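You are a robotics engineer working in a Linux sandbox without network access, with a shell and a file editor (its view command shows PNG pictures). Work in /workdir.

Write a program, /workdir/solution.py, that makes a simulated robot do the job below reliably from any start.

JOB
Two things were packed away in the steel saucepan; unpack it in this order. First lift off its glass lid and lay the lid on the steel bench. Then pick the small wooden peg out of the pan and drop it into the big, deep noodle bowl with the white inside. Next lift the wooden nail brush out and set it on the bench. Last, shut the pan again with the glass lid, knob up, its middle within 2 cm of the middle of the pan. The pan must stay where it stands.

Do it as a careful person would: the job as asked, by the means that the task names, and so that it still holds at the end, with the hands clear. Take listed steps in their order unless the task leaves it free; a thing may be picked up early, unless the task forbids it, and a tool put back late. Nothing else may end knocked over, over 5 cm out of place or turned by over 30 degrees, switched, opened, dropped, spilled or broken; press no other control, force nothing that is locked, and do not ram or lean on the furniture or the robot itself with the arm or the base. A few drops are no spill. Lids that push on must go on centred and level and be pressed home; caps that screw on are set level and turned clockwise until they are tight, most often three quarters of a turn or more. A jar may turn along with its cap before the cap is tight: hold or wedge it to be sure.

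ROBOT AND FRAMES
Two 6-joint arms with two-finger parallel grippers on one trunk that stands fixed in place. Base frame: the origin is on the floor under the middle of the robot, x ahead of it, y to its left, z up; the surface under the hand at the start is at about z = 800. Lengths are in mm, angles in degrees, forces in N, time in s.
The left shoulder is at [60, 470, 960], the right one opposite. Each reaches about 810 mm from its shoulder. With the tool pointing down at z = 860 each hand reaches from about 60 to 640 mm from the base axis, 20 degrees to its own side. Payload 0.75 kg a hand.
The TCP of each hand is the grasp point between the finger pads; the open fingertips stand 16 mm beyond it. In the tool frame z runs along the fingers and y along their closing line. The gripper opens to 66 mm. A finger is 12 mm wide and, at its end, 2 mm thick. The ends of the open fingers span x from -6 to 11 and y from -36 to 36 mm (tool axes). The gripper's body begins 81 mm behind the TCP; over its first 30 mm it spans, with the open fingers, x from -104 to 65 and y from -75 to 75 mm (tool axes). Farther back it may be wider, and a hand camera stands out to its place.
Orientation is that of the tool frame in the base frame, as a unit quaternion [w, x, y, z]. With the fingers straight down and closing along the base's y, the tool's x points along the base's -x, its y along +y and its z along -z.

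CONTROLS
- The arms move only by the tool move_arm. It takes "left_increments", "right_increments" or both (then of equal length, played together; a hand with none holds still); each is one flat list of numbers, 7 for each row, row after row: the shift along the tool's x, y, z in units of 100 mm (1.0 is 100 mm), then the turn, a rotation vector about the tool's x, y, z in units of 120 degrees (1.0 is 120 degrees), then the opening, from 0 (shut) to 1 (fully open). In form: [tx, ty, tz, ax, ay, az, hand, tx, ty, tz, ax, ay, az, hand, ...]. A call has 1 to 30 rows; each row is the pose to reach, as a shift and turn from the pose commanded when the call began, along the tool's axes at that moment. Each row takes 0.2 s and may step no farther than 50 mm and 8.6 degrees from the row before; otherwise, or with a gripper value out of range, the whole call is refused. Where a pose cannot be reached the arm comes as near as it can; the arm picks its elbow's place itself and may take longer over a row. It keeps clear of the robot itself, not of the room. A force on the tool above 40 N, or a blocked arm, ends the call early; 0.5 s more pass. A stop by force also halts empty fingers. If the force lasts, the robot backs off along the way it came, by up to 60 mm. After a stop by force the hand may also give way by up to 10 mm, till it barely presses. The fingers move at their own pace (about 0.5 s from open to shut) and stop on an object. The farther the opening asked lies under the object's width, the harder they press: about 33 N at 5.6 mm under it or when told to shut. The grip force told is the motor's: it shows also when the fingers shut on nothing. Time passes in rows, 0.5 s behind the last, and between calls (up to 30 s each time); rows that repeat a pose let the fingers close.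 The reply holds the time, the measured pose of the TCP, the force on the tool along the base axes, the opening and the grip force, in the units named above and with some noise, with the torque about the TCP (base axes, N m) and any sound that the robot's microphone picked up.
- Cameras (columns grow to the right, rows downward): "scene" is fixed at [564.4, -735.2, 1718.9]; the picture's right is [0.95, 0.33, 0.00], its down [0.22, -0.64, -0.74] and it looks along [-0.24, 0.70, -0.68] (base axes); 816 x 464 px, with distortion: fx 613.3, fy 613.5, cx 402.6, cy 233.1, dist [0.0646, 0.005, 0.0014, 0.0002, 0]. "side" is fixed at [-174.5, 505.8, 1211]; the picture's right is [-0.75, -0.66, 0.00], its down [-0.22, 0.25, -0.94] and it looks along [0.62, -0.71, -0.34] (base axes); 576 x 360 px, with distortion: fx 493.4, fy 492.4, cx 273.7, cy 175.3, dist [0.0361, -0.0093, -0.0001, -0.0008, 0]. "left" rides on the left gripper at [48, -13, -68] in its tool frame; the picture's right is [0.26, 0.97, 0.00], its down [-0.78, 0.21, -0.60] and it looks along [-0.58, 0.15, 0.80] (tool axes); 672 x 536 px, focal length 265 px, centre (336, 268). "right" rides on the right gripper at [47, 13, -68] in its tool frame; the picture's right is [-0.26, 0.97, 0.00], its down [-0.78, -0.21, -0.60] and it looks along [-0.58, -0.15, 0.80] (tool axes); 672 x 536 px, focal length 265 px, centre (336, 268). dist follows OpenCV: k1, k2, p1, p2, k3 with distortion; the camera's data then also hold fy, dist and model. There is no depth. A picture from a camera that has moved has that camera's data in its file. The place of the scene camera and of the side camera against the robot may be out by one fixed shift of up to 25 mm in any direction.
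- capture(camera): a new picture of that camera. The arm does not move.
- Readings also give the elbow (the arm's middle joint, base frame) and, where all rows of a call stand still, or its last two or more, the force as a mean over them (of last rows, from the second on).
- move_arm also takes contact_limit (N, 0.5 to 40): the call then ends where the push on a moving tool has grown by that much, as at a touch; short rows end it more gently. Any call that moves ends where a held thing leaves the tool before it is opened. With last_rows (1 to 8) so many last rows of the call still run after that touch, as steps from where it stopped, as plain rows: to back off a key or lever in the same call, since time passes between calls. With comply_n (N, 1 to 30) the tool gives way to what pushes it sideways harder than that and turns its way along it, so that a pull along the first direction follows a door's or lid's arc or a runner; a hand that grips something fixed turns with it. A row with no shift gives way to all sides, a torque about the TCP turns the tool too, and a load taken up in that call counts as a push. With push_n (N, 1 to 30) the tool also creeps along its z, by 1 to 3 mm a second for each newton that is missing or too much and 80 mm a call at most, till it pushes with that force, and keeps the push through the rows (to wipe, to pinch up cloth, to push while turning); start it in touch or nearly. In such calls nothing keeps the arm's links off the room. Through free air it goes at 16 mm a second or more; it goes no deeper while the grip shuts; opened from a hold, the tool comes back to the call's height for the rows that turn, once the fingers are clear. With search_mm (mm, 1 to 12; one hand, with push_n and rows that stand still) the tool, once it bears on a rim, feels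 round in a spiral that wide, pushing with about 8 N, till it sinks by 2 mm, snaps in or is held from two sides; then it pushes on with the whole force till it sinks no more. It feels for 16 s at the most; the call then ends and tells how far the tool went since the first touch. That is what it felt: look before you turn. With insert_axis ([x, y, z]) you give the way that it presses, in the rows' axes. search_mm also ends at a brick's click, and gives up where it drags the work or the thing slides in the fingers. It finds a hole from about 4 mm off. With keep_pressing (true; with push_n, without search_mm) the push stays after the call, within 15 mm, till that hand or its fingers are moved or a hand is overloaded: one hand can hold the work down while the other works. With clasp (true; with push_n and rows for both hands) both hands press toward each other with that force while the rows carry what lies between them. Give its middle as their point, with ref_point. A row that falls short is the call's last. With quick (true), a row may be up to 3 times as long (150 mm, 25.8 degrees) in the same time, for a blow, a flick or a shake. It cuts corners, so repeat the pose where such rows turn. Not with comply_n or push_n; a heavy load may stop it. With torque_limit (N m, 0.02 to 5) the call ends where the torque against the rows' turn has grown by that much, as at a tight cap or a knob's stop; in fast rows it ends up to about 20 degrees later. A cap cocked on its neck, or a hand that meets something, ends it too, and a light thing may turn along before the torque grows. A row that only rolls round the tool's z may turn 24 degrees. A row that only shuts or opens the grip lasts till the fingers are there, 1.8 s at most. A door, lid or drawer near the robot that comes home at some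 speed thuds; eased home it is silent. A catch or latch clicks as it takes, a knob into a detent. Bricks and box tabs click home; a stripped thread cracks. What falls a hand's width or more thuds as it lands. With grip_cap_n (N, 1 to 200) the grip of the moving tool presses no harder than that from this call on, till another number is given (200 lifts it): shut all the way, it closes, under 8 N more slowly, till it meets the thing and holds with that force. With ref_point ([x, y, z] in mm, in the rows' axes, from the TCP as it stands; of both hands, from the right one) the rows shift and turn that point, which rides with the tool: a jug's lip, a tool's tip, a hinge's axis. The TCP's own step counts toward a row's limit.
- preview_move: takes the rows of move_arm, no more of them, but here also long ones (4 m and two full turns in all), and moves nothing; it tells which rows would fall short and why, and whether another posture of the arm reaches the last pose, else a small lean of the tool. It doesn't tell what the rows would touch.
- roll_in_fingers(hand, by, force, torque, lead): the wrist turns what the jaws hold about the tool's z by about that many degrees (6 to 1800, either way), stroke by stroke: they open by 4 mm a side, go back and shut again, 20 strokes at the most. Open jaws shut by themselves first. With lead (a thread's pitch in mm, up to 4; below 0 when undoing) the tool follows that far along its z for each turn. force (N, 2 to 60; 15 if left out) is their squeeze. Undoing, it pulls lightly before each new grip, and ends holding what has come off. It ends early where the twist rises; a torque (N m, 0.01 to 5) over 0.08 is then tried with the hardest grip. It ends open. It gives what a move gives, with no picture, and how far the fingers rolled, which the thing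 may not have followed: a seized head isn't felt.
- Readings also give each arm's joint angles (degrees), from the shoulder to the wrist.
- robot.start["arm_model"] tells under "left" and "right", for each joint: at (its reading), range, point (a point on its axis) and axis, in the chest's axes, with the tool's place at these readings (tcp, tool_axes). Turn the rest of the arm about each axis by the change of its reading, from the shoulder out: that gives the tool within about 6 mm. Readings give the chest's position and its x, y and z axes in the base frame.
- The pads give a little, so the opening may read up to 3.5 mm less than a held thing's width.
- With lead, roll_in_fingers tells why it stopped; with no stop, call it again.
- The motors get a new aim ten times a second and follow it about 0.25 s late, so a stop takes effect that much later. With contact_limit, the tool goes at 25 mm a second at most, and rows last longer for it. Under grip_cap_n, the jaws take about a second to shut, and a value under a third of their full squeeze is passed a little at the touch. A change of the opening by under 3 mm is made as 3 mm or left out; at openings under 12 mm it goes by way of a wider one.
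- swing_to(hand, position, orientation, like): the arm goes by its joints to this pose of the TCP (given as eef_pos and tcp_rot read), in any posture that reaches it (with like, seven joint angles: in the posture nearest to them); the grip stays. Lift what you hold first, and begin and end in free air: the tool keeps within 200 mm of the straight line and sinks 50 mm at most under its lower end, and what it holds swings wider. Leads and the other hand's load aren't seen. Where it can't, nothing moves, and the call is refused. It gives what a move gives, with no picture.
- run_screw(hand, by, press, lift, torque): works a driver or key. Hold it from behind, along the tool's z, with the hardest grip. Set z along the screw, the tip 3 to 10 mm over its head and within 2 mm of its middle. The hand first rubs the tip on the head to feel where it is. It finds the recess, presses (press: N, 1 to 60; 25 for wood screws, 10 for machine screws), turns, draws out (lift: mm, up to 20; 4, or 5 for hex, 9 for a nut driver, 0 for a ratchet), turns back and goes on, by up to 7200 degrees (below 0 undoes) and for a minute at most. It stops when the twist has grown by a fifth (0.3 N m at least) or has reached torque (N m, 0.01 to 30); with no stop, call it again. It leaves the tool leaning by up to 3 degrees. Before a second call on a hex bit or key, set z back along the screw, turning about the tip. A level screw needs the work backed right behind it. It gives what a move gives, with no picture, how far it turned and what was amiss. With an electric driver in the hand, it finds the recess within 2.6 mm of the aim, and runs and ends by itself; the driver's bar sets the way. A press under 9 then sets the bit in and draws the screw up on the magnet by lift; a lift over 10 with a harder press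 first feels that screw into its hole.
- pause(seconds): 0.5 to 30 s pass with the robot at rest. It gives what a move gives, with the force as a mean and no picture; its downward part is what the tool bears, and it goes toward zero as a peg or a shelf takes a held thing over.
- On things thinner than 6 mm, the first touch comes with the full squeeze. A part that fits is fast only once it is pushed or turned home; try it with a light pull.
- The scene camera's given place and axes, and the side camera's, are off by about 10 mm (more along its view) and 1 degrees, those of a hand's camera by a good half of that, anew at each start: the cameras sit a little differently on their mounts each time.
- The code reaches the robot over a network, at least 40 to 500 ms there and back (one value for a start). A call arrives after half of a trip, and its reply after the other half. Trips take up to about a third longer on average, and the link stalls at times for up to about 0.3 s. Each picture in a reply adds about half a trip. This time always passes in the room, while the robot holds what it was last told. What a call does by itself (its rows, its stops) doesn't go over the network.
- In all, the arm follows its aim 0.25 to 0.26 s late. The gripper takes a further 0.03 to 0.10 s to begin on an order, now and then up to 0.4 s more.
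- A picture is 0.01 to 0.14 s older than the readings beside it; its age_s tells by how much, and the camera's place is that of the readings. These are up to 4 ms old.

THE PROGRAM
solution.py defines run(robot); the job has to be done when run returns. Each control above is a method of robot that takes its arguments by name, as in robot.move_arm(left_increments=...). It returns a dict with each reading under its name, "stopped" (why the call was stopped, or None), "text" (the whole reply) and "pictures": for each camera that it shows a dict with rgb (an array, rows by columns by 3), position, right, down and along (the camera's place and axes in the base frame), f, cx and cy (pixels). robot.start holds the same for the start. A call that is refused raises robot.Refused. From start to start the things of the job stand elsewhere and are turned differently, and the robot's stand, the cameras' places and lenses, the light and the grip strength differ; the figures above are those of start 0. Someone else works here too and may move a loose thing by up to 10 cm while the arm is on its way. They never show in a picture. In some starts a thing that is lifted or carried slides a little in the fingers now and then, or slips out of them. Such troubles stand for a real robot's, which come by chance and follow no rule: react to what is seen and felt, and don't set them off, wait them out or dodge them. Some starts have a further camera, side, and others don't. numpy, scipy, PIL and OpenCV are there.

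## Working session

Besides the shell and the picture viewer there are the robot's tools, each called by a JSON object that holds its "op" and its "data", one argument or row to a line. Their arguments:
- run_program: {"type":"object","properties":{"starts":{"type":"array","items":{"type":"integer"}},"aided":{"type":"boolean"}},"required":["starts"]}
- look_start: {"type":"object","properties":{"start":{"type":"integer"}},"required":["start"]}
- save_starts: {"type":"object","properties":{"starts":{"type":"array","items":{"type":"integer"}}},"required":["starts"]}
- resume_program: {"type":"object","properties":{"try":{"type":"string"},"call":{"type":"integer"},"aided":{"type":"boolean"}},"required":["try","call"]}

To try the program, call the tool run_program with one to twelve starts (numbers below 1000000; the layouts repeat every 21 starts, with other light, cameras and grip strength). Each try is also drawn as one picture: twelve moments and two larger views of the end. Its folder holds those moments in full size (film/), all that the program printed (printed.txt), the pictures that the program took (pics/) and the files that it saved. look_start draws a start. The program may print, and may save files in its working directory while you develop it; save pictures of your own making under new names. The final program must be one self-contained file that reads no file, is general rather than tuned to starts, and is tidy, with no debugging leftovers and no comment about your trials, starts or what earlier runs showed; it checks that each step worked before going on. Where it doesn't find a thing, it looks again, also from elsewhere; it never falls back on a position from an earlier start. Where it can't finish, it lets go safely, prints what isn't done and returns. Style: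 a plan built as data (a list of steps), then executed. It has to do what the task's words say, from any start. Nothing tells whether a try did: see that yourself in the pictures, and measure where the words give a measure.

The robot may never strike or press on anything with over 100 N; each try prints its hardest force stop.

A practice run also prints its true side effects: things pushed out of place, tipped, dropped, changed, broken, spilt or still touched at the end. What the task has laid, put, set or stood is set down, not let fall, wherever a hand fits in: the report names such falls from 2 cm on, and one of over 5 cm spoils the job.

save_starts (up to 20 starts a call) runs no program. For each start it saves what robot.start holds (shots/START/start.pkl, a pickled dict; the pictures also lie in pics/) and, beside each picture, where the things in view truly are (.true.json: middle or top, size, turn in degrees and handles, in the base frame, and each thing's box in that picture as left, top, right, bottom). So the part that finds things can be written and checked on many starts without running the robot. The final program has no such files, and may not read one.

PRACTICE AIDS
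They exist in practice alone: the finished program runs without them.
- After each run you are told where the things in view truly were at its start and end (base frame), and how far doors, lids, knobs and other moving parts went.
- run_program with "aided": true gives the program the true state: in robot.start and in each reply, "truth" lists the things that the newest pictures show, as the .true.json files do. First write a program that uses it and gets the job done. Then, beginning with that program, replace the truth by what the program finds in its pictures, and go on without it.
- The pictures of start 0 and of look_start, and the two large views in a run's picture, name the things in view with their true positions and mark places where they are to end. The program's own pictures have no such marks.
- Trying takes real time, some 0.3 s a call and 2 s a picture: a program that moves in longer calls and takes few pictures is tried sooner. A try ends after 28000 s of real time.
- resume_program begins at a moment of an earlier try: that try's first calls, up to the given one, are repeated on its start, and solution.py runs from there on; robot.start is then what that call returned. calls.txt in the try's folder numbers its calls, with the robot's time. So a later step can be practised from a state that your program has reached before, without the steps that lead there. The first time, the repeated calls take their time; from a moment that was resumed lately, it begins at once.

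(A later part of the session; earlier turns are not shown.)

View /workdir/v/a.png

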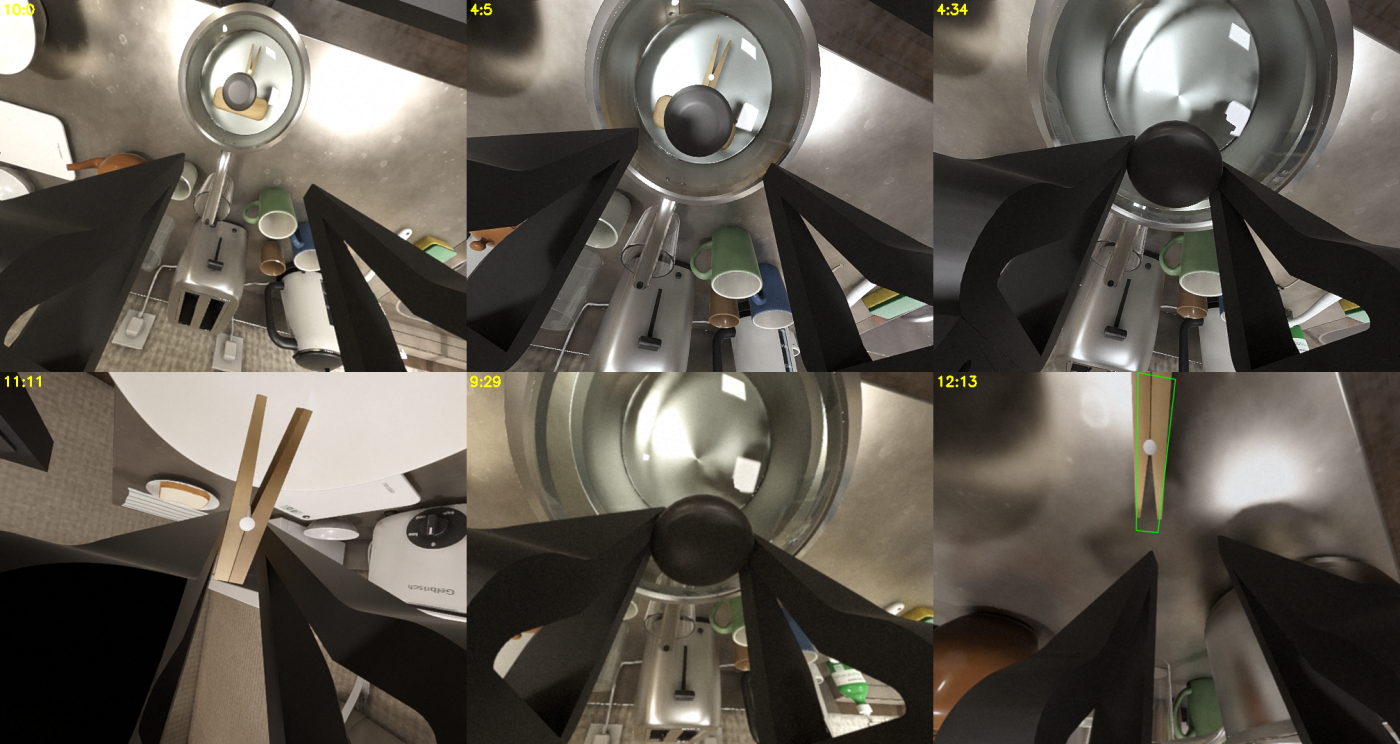

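```bash
cd /workdir && ls && wc -l src/*.py && cat build.sh && cat src/10_geometry.py src/20_pictures.py
```

```text
build.sh
dev
pics
runs
shots
solution.py
src
start0
v
   64 src/10_geometry.py
   97 src/20_pictures.py
   75 src/30_round.py
   69 src/40_wood.py
  219 src/50_arm.py
  417 src/60_job.py
  941 total
#!/bin/bash
# build.sh final | dev [hook]
cd /workdir; cat src/*.py > dev/sol.py
if [ "$1" = final ]; then cp dev/sol.py solution.py; else cat dev/sol.py dev/tail.py $2 > solution.py; fi
python3 -c "import ast;ast.parse(open('solution.py').read())"
"""Unpack the saucepan: lid to the bench, peg into the bowl, brush to the bench, lid back on.

Lengths are in mm and angles in degrees, in the base frame unless said otherwise.
"""
from collections import namedtuple
from itertools import product

import cv2
import numpy as np
from scipy.ndimage import map_coordinates, maximum_filter
from scipy.spatial.transform import Rotation

BENCH_Z = 800.0
UP = np.array([0.0, 0.0, 1.0])


# ---------------------------------------------------------------- geometry

def norm(vector):
    return float(np.linalg.norm(vector))


def unit(vectors):
    return vectors / (np.linalg.norm(vectors, axis=-1, keepdims=True) + 1e-9)


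def apart(a, b):
    """Distance between two points as seen from above."""
    return norm(np.subtract(a[:2], b[:2]))


def at_height(point, z):
    return np.array([point[0], point[1], z], float)


def turn(vector):
    return Rotation.from_rotvec(vector, degrees=True).as_matrix()


def turn_vector(matrix):
    return Rotation.from_matrix(matrix).as_rotvec(degrees=True)


def angle_between(a, b):
    return float(np.degrees(np.arctan2(norm(np.cross(a, b)), np.dot(a, b))))


def turn_between(a, b):
    """The shortest turn that takes direction a to direction b."""
    return turn(unit(np.cross(a, b)) * angle_between(a, b))


def heading(vector):
    return float(np.degrees(np.arctan2(vector[1], vector[0])))


def direction(yaw):
    return np.array([np.cos(np.radians(yaw)), np.sin(np.radians(yaw)), 0.0])


def wrap(angle):
    return (angle + 180) % 360 - 180


# ---------------------------------------------------------------- pictures

# Where a thing was seen, which way it points, and how well the picture fits it (0 to 1).
Sighting = namedtuple("Sighting", "centre axis quality")


def sample(image, pixels):
    return map_coordinates(image, [pixels[..., 1], pixels[..., 0]], order=1, mode="nearest")


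def curve_normals(curve):
    tangent = unit(np.gradient(curve, axis=0))
    return np.c_[tangent[:, 1], -tangent[:, 0]]


class View:
    """A hand camera's picture with the camera's place and its right, down and along axes."""

    def __init__(self, picture, eye, axes):
        self.eye, self.axes = eye, axes
        self.focal = picture["f"]
        self.centre = np.array([picture["cx"], picture["cy"]]) - 0.5
        self.rgb = cv2.GaussianBlur(np.asarray(picture["rgb"], np.float32), (0, 0), 0.8)
        self.light = np.log(self.rgb.mean(axis=2) + 20)
        self.warmth = np.log((self.rgb[..., 0] + 20) / (self.rgb[..., 2] + 20))
        self.clear = np.zeros_like(self.light)
        self.clear[3:-3, 3:-3] = 1

    def project(self, points):
        local = (points - self.eye) @ self.axes.T
        return local[..., :2] / np.maximum(local[..., 2:], 1.0) * self.focal + self.centre

    def hide(self, polygon):
        """Leave out of account what lies behind a polygon in space."""
        corners = [np.clip(self.project(polygon), -9999, 9999).astype(np.int32)]
        cv2.fillPoly(self.clear, corners, 0)
        cv2.polylines(self.clear, corners, True, 0, 7)

    def shows(self, points):
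        return sample(self.clear, self.project(points)) > 0.5


class TopView:
    """A square of a level plane around a point, resampled from a view."""

    def __init__(self, view, middle, reach, cell):
        steps = np.arange(-round(reach / cell), round(reach / cell) + 1) * cell
        x, y = np.meshgrid(steps, steps)
        self.points = middle + np.dstack([x, y, np.zeros_like(x)])
        self.pixels = np.clip(view.project(self.points), -9, 9999).astype(np.float32)
        self.clear = self.of(view.clear) > 0.99

    def of(self, image):
        return cv2.remap(image, self.pixels, None, cv2.INTER_LINEAR, borderMode=cv2.BORDER_REPLICATE)


def nearest_edges(view, pixels, normals, signs, reach):
    """Offsets along the normals to the likeliest edges, and where there is one.

    A sign of 1 asks for an edge that brightens along the normal, -1 darkens, 0 either.
    """
    steps = np.arange(-reach - 1.5, reach + 1.51, 0.5)
    profile = sample(view.light, pixels[:, None] + steps[:, None] * normals[:, None])
    slope = (profile[:, 4:] - profile[:, :-4]) / 2
    slope = np.where(signs[:, None] == 0, abs(slope), slope * signs[:, None])
    before, here, after, steps = slope[:, :-2], slope[:, 1:-1], slope[:, 2:], steps[3:-3]
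    merit = (here >= before) * (here > after) * (here > 0.02) * np.minimum(here, 0.06 + 0.1 * here)
    merit *= np.exp(-0.5 * (steps / reach) ** 2)
    best = np.arange(len(pixels)), merit.argmax(axis=1)
    bend = np.minimum(before[best] - 2 * here[best] + after[best], -1e-9)
    found = (merit[best] > 0) & (sample(view.clear, pixels) > 0.5)
    return np.where(found, steps[best[1]] + (before[best] - after[best]) / bend / 4, 0.0), found


def fit_outline(view, outline, signs, values, spread, reaches):
    """Tune values till the pixel curves outline(values) lie on the picture's edges.

    The values are expected within spread of zero. Also tells which curve points met an edge.
    """
    values, spread = np.array(values, float), np.asarray(spread, float)
    for reach in reaches:
        curves = outline(values)
        pixels = np.vstack(curves)
        normals = np.vstack([curve_normals(curve) for curve in curves])
        offsets, found = nearest_edges(view, pixels, normals, np.repeat(signs, [len(c) for c in curves]), reach)
        effect = np.stack([((np.vstack(outline(values + step)) - pixels) * normals).sum(axis=1) / 0.05
                           for step in 0.05 * np.eye(len(values))], axis=1)
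        misses = offsets
        for _ in range(5):
            weighted = effect.T * found / (1 + (misses / max(0.7, reach / 3)) ** 2)
            change = np.linalg.solve(weighted @ effect + np.diag(4 / spread ** 2),
                                     weighted @ offsets - 4 * values / spread ** 2)
            misses = offsets - effect @ change
        values += change
    return values, found & (abs(misses) < 1.5)
```

```bash
cd /workdir && cat src/30_round.py src/40_wood.py
```

```text
# ---------------------------------------------------------------- round things

# A ring of a round thing: its radius, its height over the first ring, the rounding of its
# edge, and 1 where it is darker than what surrounds it.
Ring = namedtuple("Ring", "radius height rounding sign")

LID_RINGS = (Ring(14.0, 0.0, 6.1, 1), Ring(89.3, -42.0, 0.0, 0), Ring(81.3, -38.8, 0.0, 0))
PAN_RINGS = (Ring(82.3, 0.0, 0.0, 0), Ring(87.3, 87.2, 1.5, 0))
BOWL_RINGS = (Ring(92.0, 0.0, 1.5, 0),)

SPOKES = np.array([direction(yaw) for yaw in range(0, 360, 5)])


def ring_outline(ring, centre, axis, eye):
    """Points of a ring's outline as seen from the eye."""
    spokes = SPOKES @ turn_between(UP, axis).T
    core = centre + ring.height * axis + ring.radius * spokes
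    along = np.roll(spokes, -len(spokes) // 4, axis=0)
    return (core + ring.rounding * unit(np.cross(along, eye - core)))[::-1]


def ring_candidates(view, ring, near, reach, count):
    """The likeliest centres of a level ring within reach of a point, at about its height."""
    radius = ring.radius + ring.rounding
    cell = max(1.0, (view.eye[2] - near[2]) / 160)
    top = TopView(view, near, reach + 1.2 * radius, cell)
    down, right = np.gradient(cv2.GaussianBlur(top.of(view.light), (0, 0), 0.7))
    slope = right + 1j * down
    order, full = (1, 0.15) if ring.sign else (2, 0.04)
    field = np.exp(1j * order * np.angle(slope)) * np.minimum(abs(slope) / full, 1) * top.clear
    span = np.arange(-int(1.2 * radius / cell) - 2, int(1.2 * radius / cell) + 3)
    spot = span + 1j * span[:, None]
    votes = []
    for scale in (0.94, 0.97, 1.0, 1.03, 1.06):
        band = np.exp(-0.5 * ((abs(spot) - scale * radius / cell) / 1.2) ** 2)
        kernel = np.exp(1j * order * np.angle(spot)) * band / band.sum()
        votes.append(sum(cv2.filter2D(part(field).copy(), -1, part(kernel).copy(), borderType=cv2.BORDER_CONSTANT)
                         for part in (np.real, np.imag)))
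    votes = np.max(votes, axis=0) * (np.linalg.norm(top.points - near, axis=2) <= reach)
    peaks = (votes == maximum_filter(votes, int(12 / cell) | 1)) & (votes > 0.1)
    return top.points[peaks][np.argsort(-votes[peaks])[:count]]


def fit_round(view, rings, centre, axis=UP, lean=5):
    """Fit a round thing whose first ring is near the centre; its axis may be off by the lean."""
    def outline(values, parts=rings):
        pose = centre + values[:3], turn([*values[3:], 0]) @ axis
        return [view.project(ring_outline(ring, *pose, view.eye)) for ring in parts]

    signs = [ring.sign for ring in rings]
    first, _ = fit_outline(view, lambda values: outline(values, rings[:1]), signs[:1], np.zeros(5),
                           (20, 20, 6, 2, 2), (12, 8, 5, 3))
    tilts = [np.zeros(3)] + [tilt * direction(yaw) for tilt in range(5, lean + 1, 5) for yaw in range(0, 360, 300 // tilt)]
    reach = max(7, round(6 * view.focal / (norm(centre - view.eye) + 30)))
    fits = []
    for tilt in tilts:
        values, met = fit_outline(view, outline, signs, [*first[:3], *tilt[:2]], (20, 20, 8, lean, lean),
                                  (reach, 7, 5, 3, 2))
        shown = sample(view.clear, np.array(outline(values))).sum(axis=1)
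        shares = met.reshape(len(rings), -1).sum(axis=1) / np.maximum(shown, 0.4 * len(SPOKES))
        fits.append(Sighting(centre + values[:3], turn([*values[3:], 0]) @ axis, (shares.mean() + shares.min()) / 2))
    return max(fits, key=lambda fit: fit.quality)


def find_round(view, rings, near, reach, lean=5):
    """Fits of a round thing whose first ring is within reach of a point, at about its height."""
    return [fit_round(view, rings, centre, UP, lean) for centre in ring_candidates(view, rings[0], near, reach, 3)]


def is_white_inside(view, bowl):
    inside = np.vstack([bowl.centre + radius * SPOKES for radius in (40, 55, 70, 82)])
    light = sample(view.light, view.project(inside[view.shows(inside)]))
    return len(light) > 60 and np.median(light) > np.log(130)


# ---------------------------------------------------------------- wooden things and free bench

Bar = namedtuple("Bar", "length width height")

PEG = Bar(72.0, 14.0, 10.0)
BRUSH = Bar(95.0, 36.0, 34.0)


def bar_scores(warmth, clear, length, width):
    """How well a bar along the rows, warmer in colour than all around it, fits at each cell."""
    def mean(image, along, across):
        return cv2.blur(image, (int(along) | 1, int(across) | 1))

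    def contrast(inner, outer, seen, shift, axis):
        return np.tanh((inner - np.roll(outer, shift, axis)) / 0.2) * seen * np.roll(seen, shift, axis)

    inner, beside, gap = mean(warmth, 3, width - 1), mean(warmth, 3, 3), round(width / 2 + 3.5)
    sides = np.minimum(*(contrast(inner, beside, clear, way * gap, 0) for way in (1, -1)))
    beyond = mean(np.maximum(sides, 0), length / 4, 1)
    gap = round(0.7 * length)
    return mean(sides, length, 1) - 0.4 * (np.roll(beyond, gap, 1) + np.roll(beyond, -gap, 1))


def find_bar(view, bar, near, reach):
    """The best fit of a wooden bar whose top is within reach of a point, at about its height.

    Its axis points to its more solid end: for the peg, its jaws.
    """
    top = TopView(view, near, reach + bar.length, 1.0)
    warmth, clear = top.of(view.warmth), top.clear.astype(np.float32)
    allowed = np.linalg.norm(top.points - near, axis=2) <= reach
    middle = (len(warmth) - 1) / 2

    def fit(yaw):
        warp = cv2.getRotationMatrix2D((middle, middle), yaw, 1.0)
        scores = allowed * bar_scores(*(cv2.warpAffine(image, warp, image.shape) for image in (warmth, clear)),
                                      bar.length, bar.width)
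        row, column = np.unravel_index(scores.argmax(), scores.shape)
        centre = near + (column - middle) * direction(yaw) + (row - middle) * direction(yaw + 90)
        return Sighting(centre, direction(yaw), float(scores.max()))

    rough = max(map(fit, range(0, 180, 6)), key=lambda found: found.quality)
    best = max(map(fit, heading(rough.axis) + np.arange(-4, 5)), key=lambda found: found.quality)
    half = np.outer(np.linspace(0.15, 0.4, 12) * bar.length, best.axis)
    ahead, behind = (sample(view.warmth, view.project(best.centre + way * half)).mean() for way in (1, -1))
    return best if ahead > behind else best._replace(axis=-best.axis)


def bench_room(view, middle, reach):
    """Points of the bench around the middle, and the radius of bare bench about each."""
    cell = 2.0
    top = TopView(view, at_height(middle, BENCH_Z), reach, cell)
    edges = np.zeros(view.light.shape, np.uint8)
    for channel, gain in ((view.light, 1000), (view.warmth, 1500)):
        smooth = cv2.GaussianBlur(channel, (0, 0), 1.0)
        down, right = np.gradient(gain * (smooth - cv2.GaussianBlur(channel, (0, 0), 6.0)))
        edges |= cv2.Canny(right.astype(np.int16), down.astype(np.int16), 18, 40, L2gradient=True)
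    _, labels, stats, _ = cv2.connectedComponentsWithStats(edges)
    long_enough = stats[:, 2:4].max(axis=1) > 20 * view.focal / (view.eye[2] - BENCH_Z)
    edges = cv2.dilate(edges * long_enough[labels], np.ones((7, 7)))
    bare = ((top.of(edges) == 0) & top.clear).astype(np.uint8)
    _, labels, stats, _ = cv2.connectedComponentsWithStats(1 - bare)
    bare[(stats[:, 2:4].max(axis=1) * cell < 56)[labels]] = 1  # water marks
    count, labels, stats, _ = cv2.connectedComponentsWithStats(cv2.morphologyEx(bare, cv2.MORPH_OPEN, np.ones((13, 13))))
    if count > 1:
        bare = (labels == 1 + stats[1:, cv2.CC_STAT_AREA].argmax()).astype(np.uint8)
    return top.points, cell * cv2.distanceTransform(np.pad(bare, 1), cv2.DIST_L2, 5)[1:-1, 1:-1]
```

```bash
cd /workdir && cat src/50_arm.py
```

```text
# ---------------------------------------------------------------- arms

class Setback(Exception):
    """An attempt went wrong in a way that another attempt may mend."""


class Unfinished(Exception):
    """A step cannot be done."""


FULL_GAP = 66.0
TIP = np.array([2.5, 0.0, 16.0])  # between the fingertips, in the tool frame
WRIST = np.array([0.0, 0.0, -200.0])
WRIST_REACH = 550.0  # farther from the shoulder, joint friction reads as a large force
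DOWN = np.diag([-1.0, 1.0, -1.0])
JOINTS = [0, 1, 3, 4, 5, 6]
JOINT_LAG = np.radians([0.05, 0.65, 0.45, 0.1, 0.25, 0.15])  # by which friction holds a joint back


def hand_rotation(yaw, pointing=-UP):
    """The tool turned by yaw from closing along y, then leant till it points the given way."""
    return turn_between(-UP, pointing) @ turn([0, 0, yaw]) @ DOWN


def hand_yaw(rotation):
    return heading(-turn_between(rotation[:, 2], -UP) @ rotation[:, 0])


def on_fingers(points, gap):
    """Points given from one finger's inner face, placed on each of the fingers in the tool frame."""
    return [(np.array(points, float) + [0, gap / 2, 0]) * [1, side, 1] for side in (-1, 1)]


def finger_edges(gap):
    """The edges of the fingers that stand out against the background in the hand's camera."""
    ends = [[[13.8, 14.5, -14], [7.3, 2.5, 16]], [[7.3, 0, 16], [-2.3, 0, 16]], [[-2.3, 0, 16], [-16, 3.7, -24]]]
    return [np.linspace(*edge, count)[1:-1] for finger in on_fingers(ends, gap)
            for edge, count in zip(finger, (26, 11, 26))]


def finger_shadows(gap):
    return on_fingers([[16, 19, -25], [7.3, 2.5, 16], [7.3, 0, 16], [-2.3, 0, 16],
                       [-26, 6, -54], [10, 50, -60], [22, 40, -40]], gap)


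def hand_hull(gap):
    """Points on the outside of the fingers, the gripper's body, its bracket and its camera."""
    fingers = on_fingers([[7, 3, 16], [-3, 3, 16], [14, 15, -14], [-13, 15, -14], [-13, 0, -14], [21, 26, -45],
                          [-23, 26, -45], [22, 28, -62], [-25, 28, -62], [22, 28, -78], [-25, 28, -78]], gap)
    body = on_fingers([[30, 75, -81], [0, 75, -81], [-30, 75, -81], [-70, 25, -85], [-104, 25, -95],
                       [56, 22, -64], [65, 22, -81]], 0)
    return np.vstack(fingers + body)


class Arm:
    """One arm with its gripper and camera."""

    def __init__(self, robot, side):
        self.robot, self.side = robot, side
        start, model = robot.start, robot.start["arm_model"][side]
        chest = np.array(start["chest position"])
        self.pivots = np.array(model["point"])[JOINTS] + chest
        self.hinges = unit(np.array(model["axis"])[JOINTS])
        self.home = np.array(model["tcp"]) + chest, Rotation.from_matrix(np.transpose(model["tool_axes"])).as_matrix()
        self.shoulder = self.pivots[1]
        self.outward = np.sign(self.shoulder[1])
        self.zero, self.lag = np.array(model["at"])[JOINTS], np.zeros(6)
        self.read(start)
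        self.gap_asked = min(self.gap, FULL_GAP)
        self.holding = False
        mirror = np.diag([1.0, self.outward, 1.0])
        axes = [[0.2562, 0.9666, 0.0], [-0.7757, 0.2054, -0.5968], [-0.5769, 0.153, 0.8024]]
        self.stated_mount = (mirror @ [47.6, -12.7, -68.0],
                             np.diag([self.outward, 1.0, 1.0]) @ Rotation.from_matrix(axes).as_matrix() @ mirror)
        self.mount, self.mount_quality = self.stated_mount, 0.0
        if side in start["pictures"]:
            self.calibrate(start["pictures"][side])

    # Kinematics, with the joint angles counted from those at the start.

    def pose_at(self, joints):
        rotation, shift, hinges, pivots = np.eye(3), np.zeros(3), [], []
        for hinge, pivot, bend in zip(self.hinges, self.pivots, turn(self.hinges * np.degrees(joints)[:, None])):
            hinges.append(rotation @ hinge)
            pivots.append(rotation @ pivot + shift)
            rotation, shift = rotation @ bend, shift + rotation @ (pivot - bend @ pivot)
        position = rotation @ self.home[0] + shift
        jacobian = np.hstack([np.cross(hinges, position - np.array(pivots)), hinges]).T
        return position, rotation @ self.home[1], jacobian

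    def joints_for(self, position, rotation, joints):
        for _ in range(6):
            here, turned, jacobian = self.pose_at(joints)
            miss = np.r_[position - here, np.radians(turn_vector(rotation @ turned.T))]
            joints = joints + np.clip(np.linalg.lstsq(jacobian, miss, rcond=None)[0], -0.2, 0.2)
        return joints

    def bearing(self, point):
        return heading(point - self.shoulder)

    def overreach(self, positions, rotations):
        return np.linalg.norm(positions + rotations @ WRIST - self.shoulder, axis=-1) - WRIST_REACH

    # Moving.

    def read(self, reply):
        self.position = np.array(reply[f"{self.side}_eef_pos"], float)
        self.rotation = Rotation.from_quat(np.roll(reply[f"{self.side}_tcp_rot"], -1)).as_matrix()
        self.force = np.array(reply[f"{self.side}_ft_force"], float)
        self.gap = reply[f"{self.side}_finger_gap"]
        rough = np.radians(np.array(reply[f"{self.side}_joint angles"])[JOINTS] - self.zero)
        self.joints = self.joints_for(self.position, self.rotation, rough)

    def aim(self):
        """The pose that the arm is being told to hold."""
        return self.pose_at(self.joints + self.lag)[:2]

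    def play(self, aims):
        """Command a list of poses, one for each row."""
        position, rotation = self.aim()
        for first in range(0, len(aims), 30):
            rows = [[*(rotation.T @ (there - position) / 100), *(turn_vector(rotation.T @ turned) / 120),
                     self.gap_asked / FULL_GAP] for there, turned in aims[first:first + 30]]
            reply = self.robot.move_arm(**{f"{self.side}_increments": np.ravel(rows).tolist()})
            position, rotation = aims[first:first + 30][-1]
            self.read(reply)
            self.lag = self.joints_for(position, rotation, self.joints) - self.joints
            if reply["stopped"] or any("out of reach" in name for name in reply):
                self.lag = np.zeros(6)
            if reply["stopped"]:
                raise Setback(reply["stopped"])

    def move(self, position, rotation=None, speed=200.0):
        """Go in a straight line, leading each joint by what friction will hold it back."""
        rotation = self.rotation if rotation is None else rotation
        yaws = [self.bearing(place) + wrap(hand_yaw(turned) - self.bearing(place))
                for place, turned in ((self.position, self.rotation), (position, rotation))]
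        swing = abs(yaws[1] - yaws[0]) + angle_between(self.rotation[:, 2], rotation[:, 2])
        count = int(np.ceil(1.25 * max(norm(position - self.position) / (0.2 * speed), swing / 6.5, 0.1)))
        joints, lag, run, aims = self.joints, self.lag, np.zeros(6), []
        for time in np.arange(1, count + 1) / count:
            share = time * (0.5 + 1.5 * time - time ** 2)
            pointing = unit(self.rotation[:, 2] * (1 - share) + rotation[:, 2] * share)
            step = self.joints_for(self.position + share * (position - self.position),
                                   hand_rotation(yaws[0] + share * (yaws[1] - yaws[0]), pointing), joints) - joints
            way = np.sign(step)
            needed = way * np.clip(way * lag, JOINT_LAG, JOINT_LAG + 0.012)
            lag = lag + np.clip((needed - lag) * np.minimum(abs(step) / 0.003, 1), -0.025, 0.025)
            run = np.where(run * step > 0, run + step, step)
            joints = joints + step
            aims.append(self.pose_at(joints + lag)[:2])
        self.play(aims + aims[-1:])
        sliding = np.sign(run) * (run + self.joints - joints) > 0.004
        self.lag = np.where(sliding, np.sign(run) * JOINT_LAG, self.lag)

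    def settle(self, position, rotation=None, speed=200.0, within=2.0):
        """Move, and correct till the readings agree."""
        rotation = self.rotation if rotation is None else rotation
        for _ in range(4):
            self.move(position, rotation, speed)
            if norm(position - self.position) <= within:
                break

    def nudge(self, shift):
        position, rotation = self.aim()
        self.play([(position + shift, rotation)] * 2)

    def touch_down(self, travel):
        """Sink in short steps till the hand stalls on something, then ease off. Tells whether it did."""
        step = 2.5
        heights, forces = [self.position[2]], [self.force[2]]
        while heights[0] - heights[-1] < travel and len(heights) * step < travel + 30:
            self.nudge(-step * UP)
            heights.append(self.position[2])
            forces.append(self.force[2])
            if len(heights) > 2:
                stall = 2 * step - (heights[-3] - heights[-1])
                if forces[-1] > 22 or (stall > 2.5 and forces[-1] > max(10, forces[-3] + 4)):
                    self.play([(self.position, self.rotation)] * 2)
                    return True
        return False

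    def set_gap(self, gap):
        self.gap_asked = min(gap, FULL_GAP)
        self.play([self.aim()] * 3)

    # Seeing.

    def calibrate(self, picture):
        """Find how the camera sits on the hand from where the open fingers show in its picture."""
        if self.gap < FULL_GAP - 2 or self.mount_quality > 0.95:
            return
        eye, axes = self.stated_mount
        view, edges, signs = View(picture, eye, axes), finger_edges(self.gap), np.repeat([1, -1], 3)
        outward = np.vstack([3 * sign * curve_normals(view.project(edge)) for edge, sign in zip(edges, signs)])
        shifts = np.array(list(product(np.arange(-18, 18.1, 1.5), repeat=3)))
        pixels = view.project(np.vstack(edges) - shifts[:, None])
        contrast = np.clip(sample(view.light, pixels + outward) - sample(view.light, pixels - outward), -0.4, 0.4)

        def outline(values):
            return [view.project(eye + (edge - eye - values[:3]) @ turn(values[3:]).T) for edge in edges]

        values, met = fit_outline(view, outline, signs, [*shifts[contrast.mean(axis=1).argmax()], 0, 0, 0],
                                  (30, 30, 30, 1.5, 1.5, 1.5), (8, 5, 3, 2))
        if met.mean() > max(self.mount_quality, 0.6):
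            self.mount, self.mount_quality = (eye + values[:3], axes @ turn(values[3:])), met.mean()

    def look(self):
        picture = self.robot.capture(camera=self.side)["pictures"][self.side]
        self.calibrate(picture)
        stated = Rotation.from_matrix([picture["right"], picture["down"], picture["along"]]).as_matrix()
        rotation = stated.T @ self.stated_mount[1]
        position = picture["position"] - rotation @ self.stated_mount[0]
        view = View(picture, position + rotation @ self.mount[0], self.mount[1] @ rotation.T)
        for shadow in finger_shadows(self.gap):
            view.hide(position + shadow @ rotation.T)
        return view
```

```bash
cd /workdir && cat src/60_job.py
```

```text
# ---------------------------------------------------------------- the job

PAN_FLOOR_Z = BENCH_Z + 9
PAN_DEPTH = 90.0
BOWL_RIM_Z = BENCH_Z + 85
KNOB_OVER_FOOT = 53.0
KNOB_OVER_PAN_FLOOR = 135.5
TRAVEL_Z = BENCH_Z + 190  # at this height an empty hand clears all that stands on the bench's front
DROP_REACH = 715.0
LIFTING_SPEED = 40.0
ATTEMPTS = 6

BARS = {"peg": PEG, "brush": BRUSH}
LEAST_QUALITY = {"lid": 0.6, "pan": 0.6, "bowl": 0.75, "peg": 0.3, "brush": 0.3}

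# The opening to come down with, how deep the fingertips go under the sighted point, the gaps
# that the thing leaves when held, how far its foot is under that point, and the room it needs.
Grip = namedtuple("Grip", "opening depth gaps foot room")
GRIPS = {"lid": Grip(FULL_GAP, 12.5, (30, 44), KNOB_OVER_FOOT, 105.0),
         "peg": Grip(32.0, 8.0, (5, 21), PEG.height, 48.0),
         "brush": Grip(54.0, 20.0, (24, 42), BRUSH.height, 68.0)}

# An upright cylinder that the hand must keep off; into a hollow one it may reach from above.
Obstacle = namedtuple("Obstacle", "top radius hollow")


def clearance(points, target, obstacle):
    """Distance of the points from an obstacle, below zero where they cut into it."""
    out = np.linalg.norm(points[..., :2] - obstacle.top[:2], axis=-1) - obstacle.radius
    if obstacle.hollow and apart(target, obstacle.top) < obstacle.radius - 8:
        out = -8 - out
    over = points[..., 2] - obstacle.top[2]
    return np.hypot(np.maximum(out, 0), np.maximum(over, 0)) + np.minimum(np.maximum(out, over), 0)


class Job:
    """What has been seen of the things, and the actions that the plan is made of."""

    def __init__(self, robot):
        self.robot = robot
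        self.arms = [Arm(robot, "left"), Arm(robot, "right")]
        self.seen = {}

    # Choosing arms and poses.

    def nearest_arm(self, point):
        return min(self.arms, key=lambda arm: apart(arm.shoulder, point))

    def other_arm(self, arm):
        return self.arms[1 - self.arms.index(arm)]

    def obstacles(self, but):
        found = []
        for name, (centre, axis, _) in self.seen.items():
            if name == but:
                continue
            if name == "pan":
                found.append(Obstacle(centre + PAN_DEPTH * axis, 89, True))
            elif name == "bowl":
                found.append(Obstacle(centre, 95, True))
            elif name == "lid":
                found += [Obstacle(centre + 6 * axis, 20, False), Obstacle(centre - 28 * axis, 90, False)]
            elif name == "brush":
                found += [Obstacle(centre + along * axis, 17, False) for along in (-30, -15, 0, 15, 30)]
        return found

    def hand_pose(self, arm, name, tip, yaws, rise, slant=1.0, upward=-UP):
        """The handiest tool pose with the fingertips at a point, and its cost.

        It keeps off the other things, is in reach also when raised by rise, and has the tool's
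        direction upward near the vertical. Slant weighs one fingertip standing over the other.
        """
        bearing = arm.bearing(tip)
        leans = np.array([lean * direction(bearing - 90 + way) for lean in range(0, 51, 4)
                          for way in (range(0, 360, 20) if 0 < lean < 30 else [0])])
        upright = np.array([hand_rotation(yaw) for yaw in yaws])
        rotations = turn(leans)[:, None] @ upright
        positions = tip - rotations @ TIP
        hull = positions[..., None, :] + hand_hull(GRIPS[name].opening) @ rotations.swapaxes(-1, -2)
        twist = abs(wrap(np.array(yaws) - bearing))
        cost = (np.degrees(np.arccos(np.clip(rotations[..., 2, :] @ upward, -1, 1))) / 10
                + twist / 120 + np.maximum(twist - 150, 0)
                + slant * 8 * abs(rotations[..., 2, 1])
                + np.maximum(arm.overreach(positions + rise * UP, rotations), 0) / 2)
        crowding = [np.maximum(10 - clearance(hull, tip, obstacle).min(axis=-1), 0) for obstacle in self.obstacles(name)]
        cost += np.max(crowding, axis=0, initial=0) ** 2 / 12
        best = np.unravel_index(cost.argmin(), cost.shape)
        return positions[best], rotations[best], cost[best]

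    # Getting about.

    def rise(self, arm, height=TRAVEL_Z, speed=150.0):
        """Go straight up, and near the top draw in as far as the arm's reach demands."""
        if arm.position[2] < height - 8:
            above = at_height(arm.position, height)
            inward = 1.2 * max(arm.overreach(above, arm.rotation) - 10, 0) * direction(arm.bearing(above))
            if norm(inward) > 0 and arm.position[2] < BENCH_Z + 110:
                arm.move(at_height(above, BENCH_Z + 130), speed=speed)
            arm.settle(above - inward, speed=speed, within=8)

    def park(self, arm):
        rest = np.array([250.0, arm.shoulder[1], BENCH_Z + 290])
        if apart(arm.position, rest) > 30:
            self.rise(arm)
            arm.move(rest, DOWN)

    def look_at(self, arm, point, distance):
        """Take a picture with the tool aimed at a point from a distance, as upright as it reaches."""
        self.park(self.other_arm(arm))
        for lean in range(0, 51, 3):
            rotation = turn(lean * direction(arm.bearing(point) - 90)) @ DOWN
            position = point - distance * rotation[:, 2]
            position[2] = max(position[2], TRAVEL_Z)
            if arm.overreach(position, rotation) <= 0:
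                break
        self.rise(arm)
        if not arm.holding:
            arm.gap_asked = FULL_GAP
        if norm(position - arm.position) > 15 or norm(turn_vector(rotation @ arm.rotation.T)) > 6:
            arm.move(position, rotation)
        return arm.look()

    # Finding things.

    def floor_under(self, point):
        """The height of what a small thing at this place lies on."""
        pan, bowl = self.seen.get("pan"), self.seen.get("bowl")
        if pan and apart(point, pan.centre) < 84:
            return pan.centre[2] - np.dot(pan.axis[:2], (point - pan.centre)[:2])
        if bowl and apart(point, bowl.centre) < 60:
            return BENCH_Z + 15
        return BENCH_Z

    def spot(self, view, name, near, reach):
        """Look for a thing in a picture, within reach of a place. Notes and returns what is found."""
        if name == "lid":
            fits = [fit for z in (PAN_FLOOR_Z + KNOB_OVER_PAN_FLOOR, BENCH_Z + KNOB_OVER_FOOT) if z < view.eye[2] - 70
                    for fit in find_round(view, LID_RINGS, at_height(near, z), reach)]
        elif name == "pan":
            fits = find_round(view, PAN_RINGS, at_height(near, PAN_FLOOR_Z), reach)
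        elif name == "bowl":
            fits = [fit for fit in find_round(view, BOWL_RINGS, at_height(near, BOWL_RIM_Z), reach, lean=4)
                    if is_white_inside(view, fit) and apart(fit.centre, self.seen["pan"].centre) > 150]
        else:
            fits = [find_bar(view, BARS[name], at_height(near, self.floor_under(near) + BARS[name].height - 2), reach)]
        best = max(fits, key=lambda fit: fit.quality, default=None)
        if best is None or best.quality < LEAST_QUALITY[name]:
            return None
        self.seen[name] = best
        return best

    def locate(self, name):
        """Find a thing: first where it was last seen, then all along the bench."""
        places = [np.array([x, y, BENCH_Z]) for x in (370, 460) for y in (150, -150, 380, -380, 0, 580, -580)]
        expected = self.seen.get(name, self.seen["pan"] if name in BARS else None)
        if expected:
            places = [expected.centre] + sorted(places, key=lambda place: apart(place, expected.centre))
        elif name == "bowl":
            places.sort(key=lambda place: apart(place, self.seen["pan"].centre) < 120)
        for number, place in enumerate(places):
            close = number == 0 and expected
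            view = self.look_at(self.nearest_arm(place), place, 170 if close else 320)
            if self.spot(view, name, place, 140 if close else 220):
                return self.seen[name]
        raise Unfinished(f"the {name} is nowhere to be seen")

    def free_spots(self, arm, middle, room):
        """Bare places on the bench around the middle, with the room to spare at each."""
        points, radii = bench_room(self.look_at(arm, at_height(middle, BENCH_Z), 330), middle, 330)
        points, radii = points[::5, ::5].reshape(-1, 3), radii[::5, ::5].ravel()
        for obstacle in self.obstacles(None):
            radii = np.minimum(radii, np.linalg.norm((points - obstacle.top)[:, :2], axis=1) - obstacle.radius)
        return points[radii >= room], radii[radii >= room] - room

    def bench_spot(self, arm, name):
        """A bare place for a thing near the pan, well within the arm's reach."""
        pan = self.seen["pan"].centre
        for ahead, aside in ((0, 290), (50, 280), (20, 420), (0, -150)):
            points, spare = self.free_spots(arm, pan + [ahead, aside * arm.outward, 0], GRIPS[name].room)
            choices = [(apart(point, pan) - 4 * min(extra, 25), tuple(point)) for point, extra in zip(points, spare)
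                       if apart(point, arm.shoulder) < 500 and point[0] > pan[0]]
            if choices:
                return np.array(min(choices)[1])
        raise Unfinished(f"the bench has no room for the {name}")

    def relay_spot(self, giver, taker):
        """A bare place where one arm can lay the peg down for the other, and its yaw there."""
        for ahead in (0, 60):
            points, spare = self.free_spots(taker, np.array([self.seen["pan"].centre[0] + ahead, 0, 0]), GRIPS["peg"].room)
            choices = []
            for point, extra in list(zip(points, spare))[::2]:
                if max(apart(point, arm.shoulder) for arm in self.arms) < 660:
                    yaw = taker.bearing(point)
                    cost = (self.hand_pose(giver, "peg", point, (yaw, yaw + 180), 110, slant=0.3)[2]
                            + self.hand_pose(taker, "peg", point, (yaw,), 110)[2])
                    choices.append((cost - min(extra, 25) / 6, tuple(point), yaw))
            if choices:
                return np.array(min(choices)[1]), min(choices)[2]
        raise Unfinished("the bench has no room to pass the peg from hand to hand")

    def place_of(self, name):
        """Look for a thing and tell where it is: in or on the pan, in the bowl or on the bench."""
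        thing, pan, bowl = self.locate(name), self.seen["pan"], self.seen["bowl"]
        if name == "lid":
            seat = pan.centre + KNOB_OVER_PAN_FLOOR * pan.axis
            if apart(thing.centre, seat) < 12 and abs(thing.centre[2] - seat[2]) < 8:
                return "pan"
            level = angle_between(thing.axis, UP) < 10
            return "bench" if level and thing.centre[2] < BENCH_Z + KNOB_OVER_FOOT + 12 else None
        if apart(thing.centre, pan.centre) < 84:
            return "pan"
        return "bowl" if apart(thing.centre, bowl.centre) < 60 else "bench"

    # Handling things.

    def grasp_pose(self, arm, name, swing=180):
        """The tool pose to grip a thing in, turned by at most swing from how the hand is now."""
        thing, now = self.seen[name], hand_yaw(arm.rotation)
        if name == "lid":
            return self.hand_pose(arm, name, thing.centre - GRIPS[name].depth * thing.axis, (0,), 60)[:2]
        tip = thing.centre - GRIPS[name].depth * UP + (5 * thing.axis if name == "peg" else 0)
        yaws = [yaw for yaw in heading(thing.axis) + np.array([0, 180]) if abs(wrap(yaw - now)) <= swing]
        return self.hand_pose(arm, name, tip, yaws, 110)[:2]

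    def check_hold(self, arm, name):
        least, most = GRIPS[name].gaps
        if not least <= arm.gap <= most:
            raise Setback(f"the {name} is not in the fingers")

    def close_in(self, arm, name):
        """Come near a thing in two stages, looking again at each. Returns the pose to grip it in."""
        position, rotation = self.grasp_pose(arm, name)
        distances, stage = (max(BENCH_Z + 150 - position[2], 85), GRIPS[name].depth + 28), 0
        for _ in range(10):
            arm.settle(position + distances[stage] * rotation[:, 2] / rotation[2, 2], rotation, within=3)
            view, pan = arm.look(), self.seen["pan"].centre
            if name in BARS and stage == 0 and apart(position, pan) < 100:
                self.spot(view, "pan", pan, 40)
                if name == "peg":
                    self.spot(view, "brush", pan, 60)
            if not self.spot(view, name, self.seen[name].centre, 130):
                raise Setback(f"the {name} is no longer where it was")
            before, (position, rotation) = position, self.grasp_pose(arm, name, swing=90)
            if apart(before, position) > 15 or norm(turn_vector(rotation @ arm.rotation.T)) > 25:
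                self.rise(arm, position[2] + distances[0])
                (position, rotation), stage = self.grasp_pose(arm, name), 0
            elif stage == 0:
                stage = 1
            elif apart(before, position) < 7:
                return position, rotation
        raise Setback(f"the {name} is not seen in one steady place")

    def pick(self, arm, name):
        """Grip a thing. Returns which way is up on it, in the tool frame."""
        grip = GRIPS[name]
        self.park(self.other_arm(arm))
        self.rise(arm)
        arm.gap_asked = grip.opening
        position, rotation = self.close_in(arm, name)
        arm.settle(position - (grip.depth + 10) * rotation[:, 2], rotation, speed=60, within=1.5)
        if name == "peg":
            arm.move(position + 7 * UP, rotation, speed=30)
            arm.touch_down(22)
            arm.settle(arm.position + 1.5 * UP, rotation, speed=5, within=1.2)
        else:
            arm.settle(position, rotation, speed=50, within=2.5)
        arm.set_gap(0)
        self.check_hold(arm, name)
        arm.holding = True
        if name == "peg":
            arm.move(arm.position + 3 * UP - 6 * self.seen[name].axis, speed=15)
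        return arm.rotation.T @ self.seen[name].axis if name == "lid" else unit(arm.rotation[2] * [1, 0, 1])

    def carry(self, arm, name, position, rotation):
        """Take the held thing over the pan's rim and on to above a place."""
        height = PAN_FLOOR_Z + PAN_DEPTH + 42 + max(GRIPS[name].foot - GRIPS[name].depth, 15)
        self.rise(arm, height, speed=LIFTING_SPEED)
        self.check_hold(arm, name)
        arm.settle(at_height(position, height), rotation, speed=150, within=6)
        self.check_hold(arm, name)

    def let_go(self, arm, name):
        self.seen[name] = self.seen[name]._replace(centre=arm.position + arm.rotation @ TIP + GRIPS[name].depth * UP)
        arm.holding = False
        arm.set_gap(GRIPS[name].opening)
        self.rise(arm, max(TRAVEL_Z, arm.position[2] + 45))

    def set_down(self, arm, name, position, rotation, doubt=14):
        """Lower the held thing till it rests within about doubt of a tool pose, and let go."""
        arm.move(position + doubt * UP, rotation, speed=90)
        touched = arm.touch_down(doubt + 22)
        self.check_hold(arm, name)
        if not touched:
            raise Setback(f"the {name} met nothing to rest on")
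        self.let_go(arm, name)

    def put_on_bench(self, arm, name, spot=None, yaws=(0, -45, 45, -90, 90)):
        spot = self.bench_spot(arm, name) if spot is None else spot
        upward = self.pick(arm, name)
        grip = GRIPS[name]
        position, rotation, _ = self.hand_pose(arm, name, spot + (grip.foot - grip.depth) * UP, yaws, 135, 0.3, upward)
        self.carry(arm, name, position, rotation)
        self.set_down(arm, name, position, rotation)

    def drop_pose(self, arm, name):
        bowl = self.seen["bowl"].centre
        short = np.clip(apart(bowl, arm.shoulder) - 620, 0, 25) * direction(arm.bearing(bowl))
        poses = [self.hand_pose(arm, name, at_height(bowl - short, BOWL_RIM_Z + height), (arm.bearing(bowl),), 60 - height)
                 for height in (-25, -10, 5, 20)]
        return min(enumerate(poses), key=lambda pose: pose[1][2] + 0.3 * pose[0])[1][:2]

    def put_in_bowl(self, arm, name):
        bowl, thing = self.seen["bowl"].centre, self.seen[name].centre
        taker = self.nearest_arm(bowl)
        if apart(thing, self.seen["pan"].centre) > 84 and apart(thing, taker.shoulder) < 680:
            arm = taker
        if apart(bowl, arm.shoulder) > DROP_REACH:
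            spot, yaw = self.relay_spot(arm, taker)
            self.put_on_bench(arm, name, spot, (yaw, yaw + 180))
            return
        self.pick(arm, name)
        for _ in range(4):
            self.carry(arm, name, *self.drop_pose(arm, name))
            bowl = self.seen["bowl"].centre
            if not self.spot(arm.look(), "bowl", bowl, 130):
                raise Setback("the bowl is no longer where it was")
            if apart(bowl, self.seen["bowl"].centre) < 25:
                break
        arm.settle(*self.drop_pose(arm, name), speed=100, within=6)
        self.check_hold(arm, name)
        self.let_go(arm, name)
        self.seen[name] = self.seen[name]._replace(centre=at_height(self.seen["bowl"].centre, BENCH_Z + 60))

    def put_on_pan(self, arm, name):
        """Line the held lid up with the pan in the hand's picture, and seat it."""
        pan = self.locate("pan")
        self.pick(arm, name)
        lid = self.seen[name]
        for stage in range(6):
            tilt = turn_between(lid.axis, pan.axis)
            rotation = tilt @ arm.rotation
            position = pan.centre + KNOB_OVER_PAN_FLOOR * pan.axis - tilt @ (lid.centre - arm.position)
            if stage == 0:
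                self.carry(arm, name, position, rotation)
            elif stage > 1 and apart(position, arm.position) < 2.5 and angle_between(lid.axis, pan.axis) < 2.5:
                break
            else:
                arm.settle(position + 20 * UP, rotation, speed=40, within=1.5)
            view = arm.look()
            lid = fit_round(view, LID_RINGS, arm.position + arm.rotation @ (TIP - GRIPS[name].depth * UP), pan.axis, 10)
            pan = fit_round(view, PAN_RINGS, pan.centre, self.seen["pan"].axis, lean=1)
            if lid.quality < LEAST_QUALITY[name]:
                raise Setback("the lid hangs askew in the fingers")
        self.set_down(arm, name, position, rotation, doubt=7)

    def recover(self, name):
        """After a setback, leave the hands empty and in free air."""
        for arm in self.arms:
            if arm.holding:
                arm.set_gap(0)
                if arm.gap > 4:
                    arm.touch_down(arm.position[2] - BENCH_Z)
                self.let_go(arm, name)
            elif arm.gap_asked == 0:
                arm.set_gap(GRIPS[name].opening)
            self.rise(arm)

    # The actions of the plan.

    def survey(self):
        """Find the shut pan and the bowl."""
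        lid = self.locate("lid")
        self.seen["pan"] = lid._replace(centre=lid.centre - KNOB_OVER_PAN_FLOOR * lid.axis)
        self.locate("bowl")

    def bring(self, name, goal):
        """Move a thing till it is seen at its goal."""
        put = {"bench": self.put_on_bench, "bowl": self.put_in_bowl, "pan": self.put_on_pan}[goal]
        for _ in range(ATTEMPTS):
            try:
                if self.place_of(name) == goal:
                    return
                put(self.nearest_arm(self.seen[name].centre), name)
            except Setback as setback:
                print(f"Trying again: {setback}")
                self.recover(name)
        if self.place_of(name) != goal:
            raise Unfinished(f"the {name} could not be brought to the {goal}")

    def withdraw(self):
        for arm in self.arms:
            self.park(arm)


Step = namedtuple("Step", "words action arguments")

PLAN = [
    Step("find the pan and the bowl", Job.survey, ()),
    Step("lay the lid on the bench", Job.bring, ("lid", "bench")),
    Step("drop the peg into the bowl", Job.bring, ("peg", "bowl")),
    Step("set the nail brush on the bench", Job.bring, ("brush", "bench")),
    Step("shut the pan with the lid", Job.bring, ("lid", "pan")),
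    Step("take the hands clear", Job.withdraw, ()),
]


def run(robot):
    job = Job(robot)
    for number, step in enumerate(PLAN):
        try:
            step.action(job, *step.arguments)
        except (Unfinished, Setback, robot.Refused) as trouble:
            print(f"Stopped: {trouble}")
            print("Not done: " + "; ".join(left.words for left in PLAN[number:]))
            job.withdraw()
            return
        print(f"Done: {step.words}")
```

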